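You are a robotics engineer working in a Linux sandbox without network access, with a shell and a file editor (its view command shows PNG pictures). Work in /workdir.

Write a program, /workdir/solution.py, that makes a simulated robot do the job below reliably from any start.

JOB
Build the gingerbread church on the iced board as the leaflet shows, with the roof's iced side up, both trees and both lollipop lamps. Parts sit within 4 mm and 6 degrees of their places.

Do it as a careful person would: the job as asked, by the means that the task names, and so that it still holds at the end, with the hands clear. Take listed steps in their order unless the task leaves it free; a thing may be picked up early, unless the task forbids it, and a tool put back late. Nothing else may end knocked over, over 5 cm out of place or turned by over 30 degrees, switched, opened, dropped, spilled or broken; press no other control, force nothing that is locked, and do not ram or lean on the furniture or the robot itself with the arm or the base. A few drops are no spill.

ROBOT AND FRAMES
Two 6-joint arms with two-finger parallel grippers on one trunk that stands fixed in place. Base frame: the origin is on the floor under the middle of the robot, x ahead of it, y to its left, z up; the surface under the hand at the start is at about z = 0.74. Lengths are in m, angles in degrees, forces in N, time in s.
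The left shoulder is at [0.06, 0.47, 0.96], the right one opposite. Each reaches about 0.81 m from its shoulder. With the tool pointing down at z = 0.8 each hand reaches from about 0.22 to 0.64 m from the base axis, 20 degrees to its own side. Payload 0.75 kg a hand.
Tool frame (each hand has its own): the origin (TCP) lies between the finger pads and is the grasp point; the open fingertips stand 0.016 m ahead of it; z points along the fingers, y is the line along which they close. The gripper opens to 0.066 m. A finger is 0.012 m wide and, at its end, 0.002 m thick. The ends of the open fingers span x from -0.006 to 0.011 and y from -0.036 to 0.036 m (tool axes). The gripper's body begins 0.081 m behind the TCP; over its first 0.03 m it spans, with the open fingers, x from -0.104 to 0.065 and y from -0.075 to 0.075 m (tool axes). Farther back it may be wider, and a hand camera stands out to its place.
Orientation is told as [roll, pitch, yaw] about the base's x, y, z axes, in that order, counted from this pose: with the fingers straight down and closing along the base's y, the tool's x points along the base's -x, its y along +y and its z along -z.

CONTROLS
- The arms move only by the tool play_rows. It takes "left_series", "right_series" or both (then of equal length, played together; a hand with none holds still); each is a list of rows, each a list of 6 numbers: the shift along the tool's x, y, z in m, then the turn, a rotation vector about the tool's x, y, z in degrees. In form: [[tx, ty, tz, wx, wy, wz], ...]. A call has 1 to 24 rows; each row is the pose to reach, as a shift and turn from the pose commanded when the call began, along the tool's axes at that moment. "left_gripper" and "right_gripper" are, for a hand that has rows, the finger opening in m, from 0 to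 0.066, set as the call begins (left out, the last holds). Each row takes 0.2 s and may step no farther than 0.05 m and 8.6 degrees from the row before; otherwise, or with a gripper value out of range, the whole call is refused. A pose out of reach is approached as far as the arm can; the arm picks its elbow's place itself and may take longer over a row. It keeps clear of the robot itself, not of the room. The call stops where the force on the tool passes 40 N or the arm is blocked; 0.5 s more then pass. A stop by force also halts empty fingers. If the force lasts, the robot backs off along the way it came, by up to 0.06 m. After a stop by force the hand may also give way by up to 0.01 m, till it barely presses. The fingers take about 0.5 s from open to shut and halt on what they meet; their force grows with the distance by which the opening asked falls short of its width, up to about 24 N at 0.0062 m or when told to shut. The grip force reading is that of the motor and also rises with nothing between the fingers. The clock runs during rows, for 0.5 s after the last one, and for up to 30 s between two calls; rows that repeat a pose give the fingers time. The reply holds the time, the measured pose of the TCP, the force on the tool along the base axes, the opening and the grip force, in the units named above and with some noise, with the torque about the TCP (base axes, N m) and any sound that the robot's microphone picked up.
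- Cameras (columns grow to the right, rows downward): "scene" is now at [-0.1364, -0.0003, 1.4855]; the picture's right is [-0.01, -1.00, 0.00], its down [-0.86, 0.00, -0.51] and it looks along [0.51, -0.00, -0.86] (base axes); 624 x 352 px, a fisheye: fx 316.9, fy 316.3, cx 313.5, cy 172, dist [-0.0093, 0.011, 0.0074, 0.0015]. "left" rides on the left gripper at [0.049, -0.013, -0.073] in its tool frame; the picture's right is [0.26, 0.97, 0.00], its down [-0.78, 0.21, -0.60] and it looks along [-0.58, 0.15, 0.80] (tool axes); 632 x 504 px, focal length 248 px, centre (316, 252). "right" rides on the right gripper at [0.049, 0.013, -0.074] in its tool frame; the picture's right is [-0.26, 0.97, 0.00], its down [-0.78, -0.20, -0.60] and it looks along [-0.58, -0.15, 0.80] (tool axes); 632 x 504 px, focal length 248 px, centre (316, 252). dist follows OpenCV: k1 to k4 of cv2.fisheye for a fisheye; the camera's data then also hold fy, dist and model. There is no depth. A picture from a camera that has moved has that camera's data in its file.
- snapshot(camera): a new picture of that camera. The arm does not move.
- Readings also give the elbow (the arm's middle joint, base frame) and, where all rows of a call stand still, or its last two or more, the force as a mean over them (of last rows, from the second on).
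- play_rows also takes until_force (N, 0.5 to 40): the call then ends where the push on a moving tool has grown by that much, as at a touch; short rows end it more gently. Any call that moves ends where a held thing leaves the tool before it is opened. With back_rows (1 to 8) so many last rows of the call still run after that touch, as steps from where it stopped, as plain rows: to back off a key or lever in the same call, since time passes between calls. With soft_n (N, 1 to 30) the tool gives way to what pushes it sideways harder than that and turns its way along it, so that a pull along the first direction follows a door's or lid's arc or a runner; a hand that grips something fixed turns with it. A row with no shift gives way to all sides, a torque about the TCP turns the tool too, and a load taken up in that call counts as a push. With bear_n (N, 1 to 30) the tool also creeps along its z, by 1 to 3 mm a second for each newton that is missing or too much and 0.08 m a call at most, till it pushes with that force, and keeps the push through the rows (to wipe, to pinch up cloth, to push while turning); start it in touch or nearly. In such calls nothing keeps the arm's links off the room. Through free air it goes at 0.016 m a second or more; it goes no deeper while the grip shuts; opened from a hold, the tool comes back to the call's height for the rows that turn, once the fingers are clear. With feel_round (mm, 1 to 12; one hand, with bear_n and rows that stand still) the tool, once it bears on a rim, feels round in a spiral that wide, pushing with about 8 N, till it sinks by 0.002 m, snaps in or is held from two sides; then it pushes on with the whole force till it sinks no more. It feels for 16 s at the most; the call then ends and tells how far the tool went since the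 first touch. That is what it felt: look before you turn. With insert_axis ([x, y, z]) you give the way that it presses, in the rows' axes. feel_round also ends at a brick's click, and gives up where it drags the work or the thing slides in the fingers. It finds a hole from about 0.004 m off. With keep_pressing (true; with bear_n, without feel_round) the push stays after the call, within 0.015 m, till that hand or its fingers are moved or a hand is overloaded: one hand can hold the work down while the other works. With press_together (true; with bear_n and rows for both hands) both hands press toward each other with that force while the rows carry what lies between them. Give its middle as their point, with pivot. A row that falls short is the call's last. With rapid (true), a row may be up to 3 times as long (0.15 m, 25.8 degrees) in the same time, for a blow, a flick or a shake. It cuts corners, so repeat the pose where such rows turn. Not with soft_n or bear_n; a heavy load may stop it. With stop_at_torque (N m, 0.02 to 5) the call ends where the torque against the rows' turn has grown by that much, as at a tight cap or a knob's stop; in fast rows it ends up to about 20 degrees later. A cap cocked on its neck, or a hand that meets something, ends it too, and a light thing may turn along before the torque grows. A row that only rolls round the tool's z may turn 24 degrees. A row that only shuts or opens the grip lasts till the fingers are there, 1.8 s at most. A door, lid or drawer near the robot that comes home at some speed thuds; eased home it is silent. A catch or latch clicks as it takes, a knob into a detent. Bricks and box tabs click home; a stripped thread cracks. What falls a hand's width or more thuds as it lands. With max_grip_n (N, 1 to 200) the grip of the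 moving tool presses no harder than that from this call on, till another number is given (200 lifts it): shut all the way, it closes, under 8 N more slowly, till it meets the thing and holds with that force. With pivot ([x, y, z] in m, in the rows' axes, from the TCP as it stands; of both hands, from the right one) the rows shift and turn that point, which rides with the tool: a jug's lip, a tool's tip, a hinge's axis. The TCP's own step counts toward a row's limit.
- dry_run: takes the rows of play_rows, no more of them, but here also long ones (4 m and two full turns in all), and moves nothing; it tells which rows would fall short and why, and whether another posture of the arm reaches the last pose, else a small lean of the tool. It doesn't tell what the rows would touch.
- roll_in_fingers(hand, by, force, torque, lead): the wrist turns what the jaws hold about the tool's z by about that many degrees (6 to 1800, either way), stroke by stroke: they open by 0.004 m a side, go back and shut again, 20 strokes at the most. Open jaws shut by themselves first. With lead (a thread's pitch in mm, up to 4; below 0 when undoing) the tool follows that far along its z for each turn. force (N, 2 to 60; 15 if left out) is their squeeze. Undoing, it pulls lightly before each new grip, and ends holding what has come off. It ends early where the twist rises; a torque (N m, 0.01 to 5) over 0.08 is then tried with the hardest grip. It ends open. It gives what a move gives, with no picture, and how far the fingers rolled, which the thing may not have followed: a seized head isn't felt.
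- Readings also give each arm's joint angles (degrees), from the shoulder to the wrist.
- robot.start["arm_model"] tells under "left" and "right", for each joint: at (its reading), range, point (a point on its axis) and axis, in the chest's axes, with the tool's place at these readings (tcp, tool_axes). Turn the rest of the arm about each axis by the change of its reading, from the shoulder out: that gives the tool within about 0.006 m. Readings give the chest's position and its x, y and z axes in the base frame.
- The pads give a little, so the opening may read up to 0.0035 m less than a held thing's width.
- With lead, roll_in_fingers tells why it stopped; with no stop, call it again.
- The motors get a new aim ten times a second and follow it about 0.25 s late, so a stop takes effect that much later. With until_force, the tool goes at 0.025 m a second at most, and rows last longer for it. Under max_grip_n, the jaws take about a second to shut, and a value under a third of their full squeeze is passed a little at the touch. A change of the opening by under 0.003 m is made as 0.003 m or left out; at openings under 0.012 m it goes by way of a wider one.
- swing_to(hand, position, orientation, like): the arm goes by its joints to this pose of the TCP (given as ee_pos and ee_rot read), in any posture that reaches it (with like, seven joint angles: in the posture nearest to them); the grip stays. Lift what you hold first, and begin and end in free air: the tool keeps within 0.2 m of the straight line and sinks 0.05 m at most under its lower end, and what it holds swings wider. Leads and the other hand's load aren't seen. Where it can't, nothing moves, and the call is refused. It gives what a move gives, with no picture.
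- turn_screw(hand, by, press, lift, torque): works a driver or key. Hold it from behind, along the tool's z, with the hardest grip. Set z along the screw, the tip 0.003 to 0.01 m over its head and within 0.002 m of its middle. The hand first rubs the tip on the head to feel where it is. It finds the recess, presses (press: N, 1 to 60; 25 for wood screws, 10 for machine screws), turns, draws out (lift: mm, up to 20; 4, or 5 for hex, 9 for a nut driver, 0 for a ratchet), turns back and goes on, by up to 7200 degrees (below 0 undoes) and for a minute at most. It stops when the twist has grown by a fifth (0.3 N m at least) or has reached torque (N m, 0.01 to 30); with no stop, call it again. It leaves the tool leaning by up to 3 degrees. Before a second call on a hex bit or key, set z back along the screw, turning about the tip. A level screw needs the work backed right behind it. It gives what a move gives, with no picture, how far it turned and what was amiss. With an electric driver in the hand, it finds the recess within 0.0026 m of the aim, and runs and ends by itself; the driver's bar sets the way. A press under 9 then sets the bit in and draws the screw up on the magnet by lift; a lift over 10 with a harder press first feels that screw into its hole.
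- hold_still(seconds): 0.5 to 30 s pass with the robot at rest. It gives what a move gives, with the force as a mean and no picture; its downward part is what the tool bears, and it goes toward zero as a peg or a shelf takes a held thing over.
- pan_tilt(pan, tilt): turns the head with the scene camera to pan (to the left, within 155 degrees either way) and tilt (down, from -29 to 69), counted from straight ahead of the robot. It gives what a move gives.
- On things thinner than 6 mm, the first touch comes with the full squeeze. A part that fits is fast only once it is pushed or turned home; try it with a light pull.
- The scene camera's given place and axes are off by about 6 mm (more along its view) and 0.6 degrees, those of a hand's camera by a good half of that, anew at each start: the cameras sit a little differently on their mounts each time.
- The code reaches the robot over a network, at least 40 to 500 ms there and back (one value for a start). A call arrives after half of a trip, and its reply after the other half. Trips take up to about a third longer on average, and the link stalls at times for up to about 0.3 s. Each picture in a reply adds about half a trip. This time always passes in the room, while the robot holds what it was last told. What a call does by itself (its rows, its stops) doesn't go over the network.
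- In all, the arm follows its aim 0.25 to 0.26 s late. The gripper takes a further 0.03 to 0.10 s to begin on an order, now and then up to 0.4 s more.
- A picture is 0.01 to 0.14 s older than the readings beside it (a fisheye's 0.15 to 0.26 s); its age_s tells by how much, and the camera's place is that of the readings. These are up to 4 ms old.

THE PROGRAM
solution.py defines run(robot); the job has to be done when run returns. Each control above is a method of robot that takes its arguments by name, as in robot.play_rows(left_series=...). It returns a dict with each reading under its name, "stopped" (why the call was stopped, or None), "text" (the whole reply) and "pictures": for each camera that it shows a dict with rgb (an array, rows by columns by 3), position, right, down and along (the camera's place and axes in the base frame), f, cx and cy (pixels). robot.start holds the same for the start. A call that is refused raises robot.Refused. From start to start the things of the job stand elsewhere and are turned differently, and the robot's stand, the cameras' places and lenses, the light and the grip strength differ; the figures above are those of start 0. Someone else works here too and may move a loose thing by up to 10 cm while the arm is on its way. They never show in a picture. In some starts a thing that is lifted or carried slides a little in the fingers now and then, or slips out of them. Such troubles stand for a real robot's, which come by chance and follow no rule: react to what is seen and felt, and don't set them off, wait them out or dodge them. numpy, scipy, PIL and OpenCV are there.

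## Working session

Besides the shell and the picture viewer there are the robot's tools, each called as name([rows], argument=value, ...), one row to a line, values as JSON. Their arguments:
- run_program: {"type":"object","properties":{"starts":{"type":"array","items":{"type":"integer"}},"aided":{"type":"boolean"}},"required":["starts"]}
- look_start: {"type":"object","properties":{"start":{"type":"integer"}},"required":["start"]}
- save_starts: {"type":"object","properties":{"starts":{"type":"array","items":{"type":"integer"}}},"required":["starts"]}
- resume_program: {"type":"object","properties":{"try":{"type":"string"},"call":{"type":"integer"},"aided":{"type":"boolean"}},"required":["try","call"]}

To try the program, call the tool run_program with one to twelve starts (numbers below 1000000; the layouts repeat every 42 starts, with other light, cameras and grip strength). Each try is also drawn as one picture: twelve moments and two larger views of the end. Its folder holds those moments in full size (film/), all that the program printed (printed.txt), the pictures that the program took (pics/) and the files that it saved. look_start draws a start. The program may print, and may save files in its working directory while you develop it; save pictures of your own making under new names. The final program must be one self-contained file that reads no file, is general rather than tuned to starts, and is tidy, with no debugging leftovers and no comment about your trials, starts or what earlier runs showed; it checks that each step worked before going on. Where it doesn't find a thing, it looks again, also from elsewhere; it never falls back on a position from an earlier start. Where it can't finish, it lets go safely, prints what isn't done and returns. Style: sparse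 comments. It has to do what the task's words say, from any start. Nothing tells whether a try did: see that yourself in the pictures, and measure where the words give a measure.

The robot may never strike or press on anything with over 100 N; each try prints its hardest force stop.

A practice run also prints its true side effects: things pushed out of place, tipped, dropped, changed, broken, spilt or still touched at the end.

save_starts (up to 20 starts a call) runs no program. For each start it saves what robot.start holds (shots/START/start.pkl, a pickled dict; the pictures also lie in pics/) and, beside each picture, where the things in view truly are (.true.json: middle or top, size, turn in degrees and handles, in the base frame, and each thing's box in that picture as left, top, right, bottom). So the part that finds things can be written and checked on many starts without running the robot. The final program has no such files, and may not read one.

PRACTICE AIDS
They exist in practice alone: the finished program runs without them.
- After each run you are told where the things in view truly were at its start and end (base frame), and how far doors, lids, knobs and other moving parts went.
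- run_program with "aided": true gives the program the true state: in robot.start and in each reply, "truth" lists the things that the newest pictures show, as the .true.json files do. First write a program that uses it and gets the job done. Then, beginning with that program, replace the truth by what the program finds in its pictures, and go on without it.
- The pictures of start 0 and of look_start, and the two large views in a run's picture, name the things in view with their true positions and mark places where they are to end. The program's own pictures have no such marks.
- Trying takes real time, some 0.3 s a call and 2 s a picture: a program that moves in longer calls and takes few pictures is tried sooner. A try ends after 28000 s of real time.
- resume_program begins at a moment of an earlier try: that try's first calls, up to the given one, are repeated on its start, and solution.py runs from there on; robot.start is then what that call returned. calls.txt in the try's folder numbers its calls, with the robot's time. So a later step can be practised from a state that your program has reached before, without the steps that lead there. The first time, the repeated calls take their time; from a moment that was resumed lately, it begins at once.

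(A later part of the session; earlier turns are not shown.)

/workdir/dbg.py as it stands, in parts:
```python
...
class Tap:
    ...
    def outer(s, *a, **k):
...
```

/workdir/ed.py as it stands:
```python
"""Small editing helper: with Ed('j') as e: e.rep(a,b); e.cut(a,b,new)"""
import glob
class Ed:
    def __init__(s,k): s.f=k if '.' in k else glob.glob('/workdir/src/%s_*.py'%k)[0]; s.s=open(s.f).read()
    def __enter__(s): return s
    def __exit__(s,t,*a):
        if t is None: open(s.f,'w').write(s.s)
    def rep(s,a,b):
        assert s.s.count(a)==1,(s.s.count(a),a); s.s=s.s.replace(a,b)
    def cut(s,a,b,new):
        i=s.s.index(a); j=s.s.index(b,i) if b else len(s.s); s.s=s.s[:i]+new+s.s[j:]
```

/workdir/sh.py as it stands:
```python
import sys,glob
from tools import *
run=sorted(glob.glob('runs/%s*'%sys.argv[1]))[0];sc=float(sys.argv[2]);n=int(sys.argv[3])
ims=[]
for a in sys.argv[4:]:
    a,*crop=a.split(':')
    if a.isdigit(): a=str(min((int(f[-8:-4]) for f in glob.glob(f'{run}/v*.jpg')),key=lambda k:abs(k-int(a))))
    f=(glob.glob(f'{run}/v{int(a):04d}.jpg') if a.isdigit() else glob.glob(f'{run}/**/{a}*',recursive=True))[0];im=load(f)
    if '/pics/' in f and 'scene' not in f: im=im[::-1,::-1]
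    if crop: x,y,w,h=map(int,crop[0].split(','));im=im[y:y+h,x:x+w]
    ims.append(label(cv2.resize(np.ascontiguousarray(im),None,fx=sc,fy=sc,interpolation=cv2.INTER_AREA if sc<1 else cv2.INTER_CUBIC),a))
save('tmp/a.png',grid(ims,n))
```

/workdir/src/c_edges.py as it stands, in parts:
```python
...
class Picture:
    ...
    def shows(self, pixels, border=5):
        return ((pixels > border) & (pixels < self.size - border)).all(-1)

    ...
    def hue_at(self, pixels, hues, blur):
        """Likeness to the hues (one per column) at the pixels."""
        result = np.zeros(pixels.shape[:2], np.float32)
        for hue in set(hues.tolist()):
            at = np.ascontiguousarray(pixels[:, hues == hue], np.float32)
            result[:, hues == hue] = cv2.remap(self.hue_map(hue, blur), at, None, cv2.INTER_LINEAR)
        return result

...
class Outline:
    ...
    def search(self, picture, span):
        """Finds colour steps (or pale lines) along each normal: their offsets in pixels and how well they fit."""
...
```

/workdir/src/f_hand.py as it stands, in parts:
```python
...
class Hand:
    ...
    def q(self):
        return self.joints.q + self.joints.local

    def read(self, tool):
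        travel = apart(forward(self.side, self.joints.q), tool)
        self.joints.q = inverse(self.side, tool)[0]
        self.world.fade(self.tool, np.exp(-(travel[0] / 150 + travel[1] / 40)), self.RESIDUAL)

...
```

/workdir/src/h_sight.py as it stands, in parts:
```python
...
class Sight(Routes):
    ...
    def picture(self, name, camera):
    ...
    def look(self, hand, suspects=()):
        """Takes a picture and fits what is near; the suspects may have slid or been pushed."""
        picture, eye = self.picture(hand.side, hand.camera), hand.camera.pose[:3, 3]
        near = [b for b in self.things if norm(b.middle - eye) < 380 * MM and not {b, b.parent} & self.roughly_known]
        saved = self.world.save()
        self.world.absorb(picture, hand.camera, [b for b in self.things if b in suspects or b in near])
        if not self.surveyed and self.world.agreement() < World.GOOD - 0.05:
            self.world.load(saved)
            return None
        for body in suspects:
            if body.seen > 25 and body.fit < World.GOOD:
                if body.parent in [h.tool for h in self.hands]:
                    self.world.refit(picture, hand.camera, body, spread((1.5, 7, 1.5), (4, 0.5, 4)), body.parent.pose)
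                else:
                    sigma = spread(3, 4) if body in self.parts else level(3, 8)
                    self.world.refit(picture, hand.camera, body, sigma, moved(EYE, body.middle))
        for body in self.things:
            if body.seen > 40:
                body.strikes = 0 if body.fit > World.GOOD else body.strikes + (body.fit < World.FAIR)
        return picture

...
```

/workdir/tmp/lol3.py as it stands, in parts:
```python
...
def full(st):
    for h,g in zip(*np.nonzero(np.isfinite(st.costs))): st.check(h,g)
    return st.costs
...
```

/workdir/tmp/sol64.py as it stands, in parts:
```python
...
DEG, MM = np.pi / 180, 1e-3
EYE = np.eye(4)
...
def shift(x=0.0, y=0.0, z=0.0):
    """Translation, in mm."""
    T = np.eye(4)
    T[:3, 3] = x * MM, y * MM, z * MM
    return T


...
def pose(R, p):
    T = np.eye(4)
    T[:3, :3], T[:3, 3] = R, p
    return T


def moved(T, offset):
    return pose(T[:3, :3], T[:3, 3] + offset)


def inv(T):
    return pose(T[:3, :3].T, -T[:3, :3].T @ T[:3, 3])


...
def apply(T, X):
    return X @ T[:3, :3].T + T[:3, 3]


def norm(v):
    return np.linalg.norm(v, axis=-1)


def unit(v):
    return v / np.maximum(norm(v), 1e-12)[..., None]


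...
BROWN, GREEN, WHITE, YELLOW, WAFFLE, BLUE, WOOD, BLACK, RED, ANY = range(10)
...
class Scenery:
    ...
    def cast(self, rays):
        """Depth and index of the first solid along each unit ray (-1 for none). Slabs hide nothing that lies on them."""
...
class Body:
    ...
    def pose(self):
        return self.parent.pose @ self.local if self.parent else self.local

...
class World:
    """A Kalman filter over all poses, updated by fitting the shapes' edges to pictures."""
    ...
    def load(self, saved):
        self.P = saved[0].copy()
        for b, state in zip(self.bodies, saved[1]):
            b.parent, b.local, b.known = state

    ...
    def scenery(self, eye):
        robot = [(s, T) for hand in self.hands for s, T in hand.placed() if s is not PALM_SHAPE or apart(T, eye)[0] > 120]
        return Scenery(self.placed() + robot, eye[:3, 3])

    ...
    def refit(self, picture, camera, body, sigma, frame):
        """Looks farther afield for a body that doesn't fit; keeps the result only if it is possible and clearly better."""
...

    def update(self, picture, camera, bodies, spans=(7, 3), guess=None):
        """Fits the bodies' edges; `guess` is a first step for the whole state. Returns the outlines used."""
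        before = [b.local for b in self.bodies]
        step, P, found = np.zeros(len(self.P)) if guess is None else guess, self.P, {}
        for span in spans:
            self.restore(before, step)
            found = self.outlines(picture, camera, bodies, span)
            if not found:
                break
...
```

View /workdir/tmp/a.png

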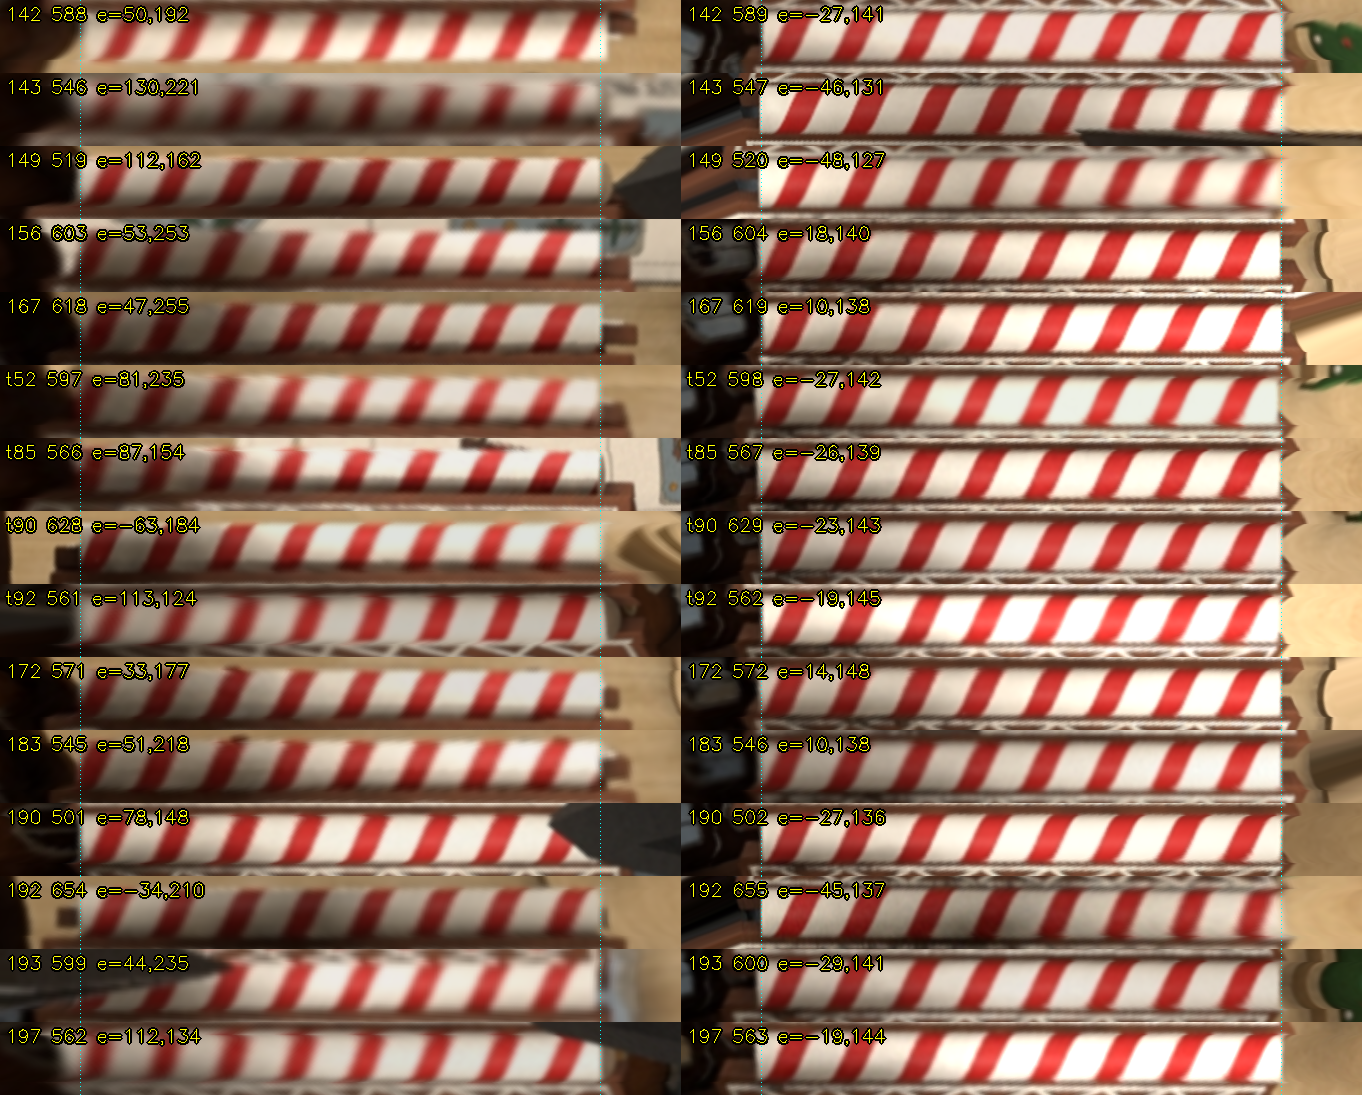

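```bash
cd /workdir && cat > tmp/cane3.py <<'E'
import sys,re,subprocess
te=subprocess.run('python3 te.py 061 062 064 066',shell=True,capture_output=True,text=True).stdout.split('\n')
runs=[(a.split()[0],float(re.search(r'stick \[array\(\[ *(-?[\d.]+)',b).group(1))) for a,b in zip(te[::2],te[1::2]) if 'stick [array' in b]
for run,true in runs:
    L=open(f'runs/{run}/log.txt').read().split('\n')
    i=max(k for k,l in enumerate(L) if ' placed 11 ' in l)
    s=[l for l in L[:i] if ' sink ' in l][-1]; p=[l for l in L[:i] if ' plan ' in l][-1]
    print(run,'true',true,s[26:46],p[21:85])
E
python3 tmp/cane3.py
```

```text
061_start52 true 0.9 [  1.2   0.5  -0.7 m l [-8.  0.  7.] dir [ 0.86 -0.   -0.5 ] release [ -4.0  -0.0   0
061_start70 true 0.3 [  0.6  -0.7  -1.0 m l [-7. -0.  7.] dir [ 0.87  0.   -0.5 ] release [ -4.0   0.0   0
061_start80 true 2.1 [ -0.2  -0.1  -0.2 m l [-9.  0.  3.] dir [ 1. -0.  0.] release [ -4.0   0.0   0.0 mm 
061_start81 true -2.9 [  0.5   0.2  -1.6 m l [-12.  -3.   4.] dir [0.97 0.26 0.  ] release [ -2.0   0.0   0
061_start89 true -1.7 [ -0.6   0.2   2.3 m l [-10.  -3.   5.] dir [ 0.93  0.25 -0.26] release [  0.0   0.0 
061_start95 true -1.4 [  0.0  -1.2  -0.9 m l [-9.  2.  8.] dir [ 0.83 -0.22 -0.5 ] release [ -4.0   0.0   0
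062_start103 true 1.5 [  0.3   0.8  -1.6 m l [-10.   6.   2.] dir [ 0.87 -0.5  -0.  ] release [ -2.0   0.0 
062_start104 true 1.5 [  1.8  -0.6  -0.6 m l [-6.  0.  7.] dir [ 0.87 -0.   -0.5 ] release [ -4.0   0.0  -0
062_start111 true 0.6 [  0.1   1.4  -0.7 m l [-8.  0.  7.] dir [ 0.86 -0.   -0.51] release [ -4.0   0.0   0
062_start121 true 1.8 [ -0.3  -0.5   1.4 m l [-7.  0.  7.] dir [ 0.87 -0.   -0.5 ] release [ -4.0   0.0  -0
062_start91 true 0.7 [  0.8  -0.1   1.2 m l [-7.  0.  8.] dir [ 0.87 -0.   -0.5 ] release [ -4.0  -0.0   0
062_start96 true -0.9 [  0.0   0.1   1.0 m l [-6. -0.  7.] dir [ 0.87  0.   -0.5 ] release [ -4.0  -0.0   0
064_start142 true 0.5 [  2.0  -0.3  -1.2 m l [-9.  0.  9.] dir [ 0.86 -0.   -0.5 ] release [ -4.0   0.0  -0
064_start143 true 1.6 [  1.5   0.9  -0.3 m l [-12.   3.   6.] dir [ 0.96 -0.26 -0.02] release [  0.0   0.0 
064_start149 true 3.2 [  1.0  -0.4  -1.6 m l [-10.   0.   2.] dir [ 1. -0. -0.] release [ -2.0   0.0   0.0 
064_start156 true -0.9 [  0.7  -0.0   0.8 m l [-8.  0.  3.] dir [ 0.97 -0.   -0.26] release [ -4.0  -0.0  -0
064_start167 true -1.1 [ -0.8   1.1  -2.0 m l [-11.  -0.   6.] dir [ 0.97 -0.01 -0.25] release [ -4.0   0.0 
064_start52 true 2.1 [  1.4   1.1   1.6 m l [-6.  0.  7.] dir [ 0.87 -0.   -0.5 ] release [ -4.0   0.0   0
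064_start85 true 2.1 [  2.4   0.4   0.1 m l [-8.  0.  7.] dir [ 0.86 -0.   -0.5 ] release [ -4.0  -0.0   0
064_start90 true 0.4 [  0.2   1.7  -0.1 m l [-7.  0.  8.] dir [ 0.87 -0.   -0.5 ] release [ -4.0   0.0  -0
064_start92 true 2.2 [  1.4   0.4   2.0 m l [-6.  0.  8.] dir [ 0.87 -0.   -0.5 ] release [ -4.0   0.0   0
066_start172 true -0.5 [  1.1   0.6   0.2 m l [-11.   3.   8.] dir [ 0.93 -0.25 -0.26] release [ -2.0  -0.0 
066_start183 true -1.1 [ -0.1   0.1   0.3 m l [-10.   3.   6.] dir [ 0.93 -0.25 -0.26] release [ -4.0   0.0 
066_start190 true 1.0 [  1.5   0.2   1.1 m l [-6.  0.  7.] dir [ 0.87 -0.   -0.5 ] release [ -4.0  -0.0   0
066_start192 true 0.3 [  0.9  -0.1  -0.5 m l [-10.   0.   3.] dir [ 1. -0. -0.] release [ -4.0   0.0   0.0 
066_start193 true 3.7 [  2.2   1.2   2.2 m l [-6.  0.  6.] dir [ 0.87 -0.   -0.5 ] release [ -4.0   0.0  -0
066_start197 true 3.8 [  1.5   1.4   1.1 m l [-6.  0.  7.] dir [ 0.87 -0.   -0.5 ] release [ -4.0  -0.0  -0
```

```bash
cd /workdir && cp bak/src_066/c_edges.py src/c_edges.py && cat > tmp/e1.py <<'E'
from ed import Ed
with Ed('e') as e:
    e.rep('''    def update(self, picture, camera, bodies, spans=(7, 3), guess=None):''','''    def find_ends(self, picture, camera, cane):
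        """Slides the cane along its axis to where its colours are; an edge fit would take a stripe's border for its end."""
        eye, along = apply(inv(cane.pose), camera.pose[:3, 3]), np.arange(-77, 77.1, 0.5)
        line = apply(cane.pose, unit(eye * [1, 1, 0]) * 5.9 * MM + np.outer(along, [0, 0, MM]))
        pixels, rays = picture.pixels(camera.pose, line), line - camera.pose[:3, 3]
        hidden = self.scenery(camera.pose).cast(unit(rays))[0] < norm(rays) - 5 * MM
        if abs(eye[2]) < 65 * MM and picture.shows(pixels).all() and not hidden[np.abs(along) > 55].any():
            like = picture.hue_at(pixels[None], np.full(len(line), RED), 0.7)[0]
            cane.local = cane.local @ shift(z=along[np.convolve(like - 0.35, np.ones(261), 'valid').argmax() + 130])

    def update(self, picture, camera, bodies, spans=(7, 3), guess=None):''')
with Ed('h') as e:
    e.rep('''                    self.world.refit(picture, hand.camera, body, sigma, moved(EYE, body.middle))
''','''                    self.world.refit(picture, hand.camera, body, sigma, moved(EYE, body.middle))
            if body.kind == 'candy cane' and body.parent is self.board and body.fit > World.GOOD:
                self.world.find_ends(picture, hand.camera, body)
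''')
E
PYTHONPATH=.:$PYTHONPATH python3 tmp/e1.py && time PYTHONPATH=.:$PYTHONPATH python3 tmp/cane.py 0.8
```

```text
064_start142 0.5   0.6(0.3)   0.7(0.3)   0.8(0.3)   0.6(0.3)   1.0(0.3)
064_start143 1.6  -3.7(0.3)  -0.8(0.3)  -0.3(0.3)   2.3(0.3)   4.1(0.3)
064_start149 3.2  -3.1(0.3)  -1.5(0.2)  -0.6(0.2)   1.9(0.3)   3.4(0.3)
064_start156 -0.9  -0.8(0.3)  -0.6(0.3)  11.4(0.3)  12.2(0.3)  14.9(0.4)
064_start167 -1.1   0.6(0.3)   0.7(0.3)   0.7(0.3)   0.6(0.3)   0.7(0.3)
064_start52 2.1  -1.8(0.3)  -1.5(0.3)  -1.2(0.3)  -1.4(0.3)  -1.2(0.3)
064_start85 2.1  -1.2(0.3)  -1.0(0.2)  -1.2(0.2)  -0.5(0.3)  -1.1(0.3)
064_start90 0.4   0.1(0.3)   0.2(0.2)   0.2(0.2)   0.4(0.2)   0.2(0.3)
064_start92 2.2  -0.9(0.3)  -0.6(0.3)  -0.7(0.3)   0.1(0.3)  -0.7(0.3)
066_start172 -0.5   0.0(0.3)  -0.0(0.3)   0.0(0.3)  -0.0(0.3)   0.1(0.3)
066_start183 -1.1  -0.3(0.3)  -0.4(0.3)  -0.4(0.3)  -0.4(0.3)  -0.3(0.3)
066_start190 1.0  -0.3(0.3)  -0.4(0.3)   0.0(0.3)   0.2(0.4)  -0.1(0.4)
066_start192 0.3   0.0(0.3)  -0.0(0.2)  -0.0(0.2)   0.0(0.2)   0.1(0.3)
066_start193 3.7  -1.3(0.3)  -1.3(0.3)  -1.0(0.3)  -1.1(0.3)  -1.1(0.3)
066_start197 3.8  -0.2(0.3)  -0.6(0.3)  -0.2(0.3)  -0.7(0.3)  -0.4(0.3)
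rms 2.829678735190348 >2: 0.10666666666666667
real	2m4.473s
user	2m1.509s
sys	0m2.937s
```

```bash
cd /workdir && cat > tmp/e1.py <<'E'
from ed import Ed
with Ed('e') as e:
    e.cut('''        eye, along = apply(inv(cane.pose)''','''    def update(self''','''        eye, along = apply(inv(cane.pose), camera.pose[:3, 3]), np.arange(-77, 77.1, 0.5)
        line = apply(cane.pose, unit(eye * [1, 1, 0]) * 5.9 * MM + np.outer(along, [0, 0, MM]))
        pixels, rays = picture.pixels(camera.pose, line), line - camera.pose[:3, 3]
        shown = picture.shows(pixels) & (self.scenery(camera.pose).cast(unit(rays))[0] > norm(rays) - 5 * MM)
        if abs(eye[2]) < 65 * MM and unit(rays[154])[2] < -0.75 and (shown[:48].all() or shown[-48:].all()):
            like = shown * (picture.hue_at(pixels[None], np.full(len(line), RED), 0.7)[0] - 0.35)
            cane.local = cane.local @ shift(z=along[np.convolve(like, np.ones(261), 'valid').argmax() + 130])

''')
E
PYTHONPATH=.:$PYTHONPATH python3 tmp/e1.py && sed -n '/def find_ends/,/def update/p' src/e_world.py && time PYTHONPATH=.:$PYTHONPATH python3 tmp/cane.py 0.8
```

```text
    def find_ends(self, picture, camera, cane):
        """Slides the cane along its axis to where its colours are; an edge fit would take a stripe's border for its end."""
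        eye, along = apply(inv(cane.pose), camera.pose[:3, 3]), np.arange(-77, 77.1, 0.5)
        line = apply(cane.pose, unit(eye * [1, 1, 0]) * 5.9 * MM + np.outer(along, [0, 0, MM]))
        pixels, rays = picture.pixels(camera.pose, line), line - camera.pose[:3, 3]
        shown = picture.shows(pixels) & (self.scenery(camera.pose).cast(unit(rays))[0] > norm(rays) - 5 * MM)
        if abs(eye[2]) < 65 * MM and unit(rays[154])[2] < -0.75 and (shown[:48].all() or shown[-48:].all()):
            like = shown * (picture.hue_at(pixels[None], np.full(len(line), RED), 0.7)[0] - 0.35)
            cane.local = cane.local @ shift(z=along[np.convolve(like, np.ones(261), 'valid').argmax() + 130])

    def update(self, picture, camera, bodies, spans=(7, 3), guess=None):
064_start142 0.5   0.3(0.3)   0.4(0.3)   0.3(0.3)   0.6(0.3)   0.9(0.3)
064_start143 1.6  -3.7(0.3)  -0.8(0.3)  -0.3(0.3)   2.3(0.3)   4.1(0.3)
064_start149 3.2  -1.1(0.3)  -1.5(0.2)  -1.1(0.2)  -4.1(0.3)  -1.1(0.3)
064_start156 -0.9  -0.7(0.3)  -0.7(0.3)  -0.9(0.3)  -0.5(0.3)  -0.5(0.3)
064_start167 -1.1   0.1(0.3)  -0.1(0.3)   0.2(0.3)   0.6(0.3)   0.4(0.3)
064_start52 2.1  -1.8(0.3)  -1.5(0.3)  -1.2(0.3)  -1.4(0.3)  -1.2(0.3)
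064_start85 2.1  -1.2(0.3)  -1.0(0.2)  -1.2(0.2)  -0.5(0.3)  -1.1(0.3)
064_start90 0.4   0.2(0.3)  -0.3(0.2)  -0.1(0.2)   0.1(0.2)   0.2(0.3)
064_start92 2.2  -0.9(0.3)  -0.6(0.3)  -0.7(0.3)   0.1(0.3)  -0.7(0.3)
066_start172 -0.5  -0.9(0.3)  -0.6(0.3)  -0.5(0.3)  -0.6(0.3)  -0.7(0.3)
066_start183 -1.1  -0.6(0.3)  -0.6(0.3)  -0.7(0.3)  -0.5(0.3)  -0.4(0.3)
066_start190 1.0  -0.3(0.3)  -0.4(0.3)   0.0(0.3)   0.2(0.4)  -0.1(0.4)
066_start192 0.3  -0.5(0.3)  -0.2(0.2)  -0.5(0.2)  -0.2(0.2)  -0.4(0.3)
066_start193 3.7  -1.6(0.4)  -1.0(0.3)  -1.2(0.3)  -1.0(0.3)  -1.3(0.4)
066_start197 3.8  -0.2(0.3)  -0.6(0.3)  -0.2(0.3)  -0.7(0.3)  -0.4(0.3)
rms 1.127374376391963 >2: 0.05333333333333334
real	2m27.371s
user	2m26.512s
sys	0m0.800s
```

```bash
cd /workdir && awk '$1>=128 && $1<=185' runs/066_start181/log.txt | cut -c1-4,16-175 | grep -v "uncert"
```

```text
 130 look l bo0:75/53 letr1:66/209 nawa3:76/223 nawa4:84/157 caca9:69/118 lo21:75/43 
 131 grip l 22 -> 21.6 0.1 N 
 132 line l off [ -1.6  -0.4  -1.4 mm  -0.0   0.5  -0.2 deg] f [-5.3  3.8  2.3]  
 133 line l off [ -2.2   1.4  -1.4 mm  -0.0   0.4  -0.1 deg] f [-4.8  3.9  1.4]  
 134 grip l 0 -> 4.4 16.6 N 
 134 take nave wall [ -0.9  -0.0   0.4 mm   0.0   0.1  -0.0 deg] (7.5s)
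 135 line l off [ -1.9  -0.9  -2.4 mm  -0.2   0.2  -0.1 deg] f [ 0.8 -0.6 -4.2]  
 135 plan l [14.  0. 60.] dir [ 0.5  -0.   -0.87] release [  0.0   0.0   0.0 mm   0.0   0.0   0.0 deg] cost 2.2 
 139 look l bo0:66/120 ritr2:78/118 nawa3:79/102 ga6:75/183 lotowa10:82/39 lotrha14:81/99 ca19:66/169 
 142 look r bo0:61/325 ritr2:67/63 nawa3:82/237 ga5:78/265 ga6:78/187 lotowa10:74/235 lotowa11:87/22 ca19:81/146 lo21:76/100 
 142 measure_held nave wall in hand [ 15.7  -0.0  59.1 mm 173.8   0.9  45.7 deg] true-est [-5.3 -2.2  0. ] tilt 0 yaw -92.0 (11.6s)
 143 line l off [ -1.0   1.3  -4.2 mm   0.2   0.3  -0.2 deg] f [ 3.  -1.6  1.2] part [ -0.9  -1.0  74.5 mm  -0.2   0.2  -0.1 deg]
 144 look r bo0:60/322 ritr2:64/64 nawa3:82/241 ga5:77/241 ga6:77/177 lotowa10:73/233 lotowa11:86/20 ca19:80/148 lo21:74/99 
 145 line l off [  2.6   3.1  -2.5 mm   0.3   0.1   0.5 deg] f [ 3.  -1.4  1.8] part [ -2.8   2.8  76.2 mm  -0.0   0.3   0.6 deg]
 146 line l off [ -1.2   1.2  -4.4 mm   0.3   0.2   0.2 deg] f [0.  0.4 0.8] part [  0.2  -2.1  74.3 mm  -0.2   0.3   0.2 deg]
 147 line l off [  0.5   1.6  -1.0 mm  -0.1   0.1   0.0 deg] f [ 1.2 -0.5  1.4] part [ -0.1   0.6  77.6 mm  -0.1  -0.1   0.1 deg]
 148 sink part [ -0.8   0.3  72.7 mm  -0.1  -0.1   0.1 deg] step 5.8 f [ 1.1 -2.2  2.1] 
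 149 sink part [ -1.2  -0.4  68.7 mm  -0.3   0.1   0.0 deg] step 1.5 f [-1.6  2.7  2.1] 
 150 sink part [ -1.5  -0.5  68.4 mm  -0.3   0.2   0.0 deg] step 1.5 f [-2.1  2.   1.4] 
 151 sink part [ -1.0   0.9  68.1 mm  -0.1  -0.0   0.2 deg] step 1.5 f [ 1.5 -0.2  1.8] 
 152 sink part [ -1.7   0.2  62.8 mm  -0.4   0.3   0.2 deg] step 1.5 f [-6.6  6.7  0.6] 
 152 peck nave wall 76 through (11.9s)
 153 line l off [ -0.8   1.0  -2.1 mm   0.1  -0.0   0.2 deg] f [-3.5  3.2  1.1] part [ -0.7  -0.7  41.6 mm   0.1   0.1   0.2 deg]
 154 look r bo0:59/334 ritr2:68/70 nawa3:83/128 ga5:78/197 ga6:77/153 lotowa10:73/226 lotowa11:87/19 ca19:82/135 lo21:74/95 
 155 line l off [ -0.5   2.7  -5.2 mm   0.7   0.5  -0.1 deg] f [-7.8  7.   1.1] part [ -2.9  -0.7  38.8 mm  -0.5   0.7  -0.1 deg]
 156 line l off [ -1.8   0.0  -0.7 mm   0.1  -0.3  -0.3 deg] f [-0.8  0.1  2.2] part [  1.3  -0.9  43.2 mm   0.3   0.1  -0.2 deg]
 157 line l off [  0.7   0.9   1.6 mm   0.1   0.0   0.1 deg] f [ 0.5 -0.6  1.6] part [ -0.3   1.7  45.4 mm   0.0   0.1   0.2 deg]
 158 line l off [ -1.3  -0.4  -0.2 mm   0.1  -0.2  -0.2 deg] f [-0.6  1.4  1.8] part [  1.1  -0.7  43.7 mm   0.2   0.1  -0.2 deg]
 159 line l off [ -0.4   1.1  -2.5 mm   0.5   0.3  -0.1 deg] f [-4.4  4.6  1.3] part [ -1.3   0.1  41.5 mm  -0.3   0.5  -0.1 deg]
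 160 sink part [  0.4   2.3  39.7 mm   0.2  -0.0   0.1 deg] step 5.2 f [ 0.4 -1.5  3.2] 
 161 sink part [  0.5   2.6  39.5 mm   0.2  -0.0   0.0 deg] step 1.5 f [-1.4  0.1  4.1] 
 161 peck nave wall 41 CAUGHT (14.4s)
 162 line l off [ -0.4   0.3  -0.6 mm   0.2  -0.0  -0.3 deg] f [ 0.1 -0.8 -4.1] part [  0.1   2.3  50.4 mm   0.2   0.1  -0.3 deg] 
 163 look l bo0:68/129 ritr2:81/54 nawa3:45/97 ga6:27/213 lotrha14:73/26 ca19:48/152 
 165 look r bo0:63/250 nawa3:80/213 ga5:73/191 ga6:13/135 ca19:84/39 (4.7s)
 167 look r bo0:64/193 nawa3:84/179 ga5:73/155 ga6:13/269 lotowa10:77/147 
 169 look r bo0:67/119 ritr2:64/41 nawa3:78/213 ga5:73/267 ga6:10/200 lotowa10:74/280 lo21:81/60 
 169 FAILED in measure_held things do not look as expected around the held nave wall
 170 line l off [ -0.3  -0.0   2.1 mm  -0.0  -0.1   0.0 deg] f [-0.5  1.8 -3.7] part [  4.9   2.6  91.1 mm   0.8  -3.5   0.9 deg] 
 170 FAILED in seat things do not look as expected around the held nave wall
 175 look r bo0:60/303 ga5:81/115 ga6:5/307 lotrha14:33/18 ca19:72/156 
 177 look r bo0:60/305 ritr2:77/157 ga5:80/43 ga6:3/299 lotrha14:76/34 lotrha15:81/51 uptrha16:80/106 uptrha17:79/63 ca19:76/161 sp20:80/106 (7.9s)
 179 look r bo0:64/305 ritr2:72/257 ga5:81/222 ga6:3/245 uptowa12:82/34 uptowa13:72/126 lotrha14:75/70 lotrha15:75/103 uptrha16:79/120 uptrha17:80/79 cr18:79/22 ca1
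 179 confirm gable False true-est [ -5.3 -27.5  -7.2] tilt 33 yaw 179.0 (37.6s)
 179 lose gable 
 182 look r bo0:49/452 ga5:78/231 ca19:70/175 lo21:69/43 
 185 look r bo0:57/398 ritr2:68/252 ga5:81/306 lotowa10:69/165 lotowa11:81/48 lotrha14:70/79 lotrha15:75/149 ca19:81/54 
```

```bash
cd /workdir && cat > tmp/nv.py <<'E'
import glob,re,pickle,numpy as np,sys
rows=[]
for f in sorted(glob.glob('runs/06[1246]_*/log.txt')):
    L=open(f).read().split('\n'); M=pickle.load(open(f[:-7]+'moves.pkl','rb')); q={m[0]:(m[1],m[5]) for m in M}
    for g in map(int,sys.argv[1:]):
        idx=[i for i,l in enumerate(L) if '===== %d '%g in l]
        if not idx: continue
        i=idx[0]; j=next((k for k in range(i+1,len(L)) if '=====' in L[k]),len(L))
        S=[l for l in L[i:j] if ' sink part' in l]
        if not S: continue
        n=int(S[0][:4]); side,qq=q[n]
        off=np.array([[float(x) for x in re.search(r'\[(.*?) mm',l).group(1).split()] for l in S])
        rows.append((np.degrees(qq[2]),f[5:-8],g,side[0],np.sqrt((off[:,:2]**2).sum(1).mean()),np.abs(off[:,:2]).max(),sum('CAUGHT' in l for l in L[i:j]),any('FAILED' in l for l in L[i:j]),int(L[j-1][:4] or 0)-n))
rows.sort()
for lo,hi in ((0,45),(45,50),(50,55),(55,60),(60,65),(65,70),(70,80),(80,90),(90,150)):
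    r=[x for x in rows if lo<=x[0]<hi]
    if r: print(lo,hi,len(r),'rms %.2f max %.2f caught %.2f failed %.2f calls %.0f'%tuple(np.mean([x[k] for x in r]) for k in range(4,9)))
for r in rows[:14]: print('%.0f %s %d %s rms %.1f max %.1f caught %d %s %d'%r)
E
python3 tmp/nv.py 2 3; python3 tmp/nv.py 0 1 4 5 6 7 | head -9
```

```text
Traceback (most recent call last):
  File "/workdir/tmp/nv.py", line 11, in <module>
    n=int(S[0][:4]); side,qq=q[n]
                             ~^^^
KeyError: 133
Traceback (most recent call last):
  File "/workdir/tmp/nv.py", line 11, in <module>
    n=int(S[0][:4]); side,qq=q[n]
                             ~^^^
KeyError: 64
```

```bash
cd /workdir && sed -i 's/side,qq=q\[n\]/side,qq=q[max(k for k in q if k<=n)]/' tmp/nv.py && python3 tmp/nv.py 2 3; python3 tmp/nv.py 0 1 4 5 6 7 | head -9
```

```text
0 45 15 rms 1.15 max 1.80 caught 0.93 failed 0.07 calls 38
45 50 8 rms 1.14 max 1.62 caught 0.50 failed 0.12 calls 37
50 55 5 rms 0.89 max 1.26 caught 0.60 failed 0.00 calls 28
55 60 6 rms 1.06 max 1.75 caught 2.00 failed 0.17 calls 46
60 65 10 rms 1.09 max 1.52 caught 0.20 failed 0.00 calls 32
65 70 14 rms 0.99 max 1.46 caught 0.57 failed 0.00 calls 34
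70 80 11 rms 0.87 max 1.32 caught 0.73 failed 0.00 calls 30
80 90 7 rms 0.80 max 1.31 caught 0.86 failed 0.00 calls 29
90 150 10 rms 0.81 max 1.24 caught 0.50 failed 0.00 calls 30
28 062_start92 2 l rms 1.1 max 2.3 caught 4 True 83
31 062_start90 2 l rms 1.0 max 2.0 caught 7 False 82
36 062_start86 2 l rms 0.8 max 1.5 caught 0 False 28
36 064_start90 2 l rms 0.9 max 1.2 caught 0 False 38
38 066_start193 2 l rms 1.4 max 2.8 caught 0 False 28
38 061_start95 3 l rms 1.9 max 2.3 caught 1 False 32
40 064_start167 2 l rms 0.9 max 1.5 caught 0 False 31
41 061_start56 2 l rms 1.1 max 1.4 caught 1 False 42
42 066_start202 2 l rms 1.0 max 2.0 caught 0 False 27
43 066_start201 2 l rms 0.6 max 1.0 caught 0 False 29
43 061_start70 2 l rms 1.2 max 1.6 caught 0 False 30
43 064_start135 2 l rms 1.8 max 2.3 caught 0 False 25
44 066_start190 3 l rms 0.9 max 1.4 caught 0 False 28
44 061_start56 3 l rms 1.2 max 1.6 caught 1 False 32
0 45 19 rms 1.22 max 1.64 caught 0.58 failed 0.00 calls 20
45 50 17 rms 0.87 max 1.12 caught 0.29 failed 0.00 calls 17
50 55 15 rms 0.96 max 1.30 caught 0.27 failed 0.00 calls 17
55 60 29 rms 0.93 max 1.23 caught 0.31 failed 0.00 calls 17
60 65 22 rms 0.89 max 1.17 caught 0.41 failed 0.00 calls 18
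65 70 8 rms 1.06 max 1.26 caught 0.25 failed 0.00 calls 17
70 80 30 rms 0.99 max 1.39 caught 0.37 failed 0.00 calls 17
80 90 21 rms 1.11 max 1.68 caught 0.43 failed 0.00 calls 18
90 150 94 rms 0.98 max 1.30 caught 0.26 failed 0.00 calls 17
```

```bash
cd /workdir && sed -n 1,94p src/a_base.py; cat hv.py | head -30; python3 sh.py 066_start181 0.5 3 163 167 177 182 185 188
```

```text
"""Builds the gingerbread church: model-based vision, a two-arm grasp planner and a joint-space servo."""
import contextlib
import functools
import itertools
import types

import cv2
import numpy as np
from scipy.linalg import block_diag
from scipy.sparse.csgraph import shortest_path
from scipy.spatial.transform import Rotation

DEG, MM = np.pi / 180, 1e-3
EYE = np.eye(4)
SIDES = ('left', 'right')
TABLE = 0.74


class Failed(Exception):
    """A step did not work."""


# ---------------------------------------------------------------- poses

def shift(x=0.0, y=0.0, z=0.0):
    """Translation, in mm."""
    T = np.eye(4)
    T[:3, 3] = x * MM, y * MM, z * MM
    return T


def turn(axis, degrees):
    i, j = {'x': (1, 2), 'y': (2, 0), 'z': (0, 1)}[axis]
    T = np.eye(4)
    T[i, i] = T[j, j] = np.cos(degrees * DEG)
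    T[j, i] = np.sin(degrees * DEG)
    T[i, j] = -T[j, i]
    return T


def pose(R, p):
    T = np.eye(4)
    T[:3, :3], T[:3, 3] = R, p
    return T


def moved(T, offset):
    return pose(T[:3, :3], T[:3, 3] + offset)


def inv(T):
    return pose(T[:3, :3].T, -T[:3, :3].T @ T[:3, 3])


def expm(d):
    return pose(cv2.Rodrigues(np.array(d[:3], float))[0], d[3:])


def logm(T):
    return np.r_[Rotation.from_matrix(T[:3, :3]).as_rotvec(), T[:3, 3]]


def apply(T, X):
    return X @ T[:3, :3].T + T[:3, 3]


def norm(v):
    return np.linalg.norm(v, axis=-1)


def unit(v):
    return v / np.maximum(norm(v), 1e-12)[..., None]


def dot(a, b):
    return np.einsum('...i,...i', a, b)


def share(weights):
    return np.divide(weights, np.sum(weights))


def adjoint(T):
    """Maps a twist (turn, shift) in the frame T to the base frame."""
    A = np.zeros((6, 6))
    A[:3, :3] = A[3:, 3:] = T[:3, :3]
    A[3:, :3] = np.cross(T[:3, 3], T[:3, :3].T).T
    return A


def apart(A, B):
    """Distance in mm and angle in degrees between two poses."""
    cosine = (np.sum(A[:3, :3] * B[:3, :3]) - 1) / 2
    return norm(A[:3, 3] - B[:3, 3]) / MM, np.arccos(np.clip(cosine, -1, 1)) / DEG
from dev import *
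np.set_printoptions(suppress=True,precision=2,linewidth=220,formatter={'float':lambda v:'%5.2f'%v})
M=pickle.load(open(f'runs/{sys.argv[1]}/moves.pkl','rb'));S=sys.argv[2]
home=inverse(S, shift(370, 450 if S == 'left' else -450, 1070) @ DOWN)[0]
for n,side,q0,path,cmd,q1,held in M:
    if side==S and np.abs(path[-1]-home).max()<12*DEG:
        print(n,'dir',np.sign(path[-1]-path[-3]).astype(int),'cmd-actual',(cmd-q1)/DEG,'err',(q1-path[-1])/DEG)
```

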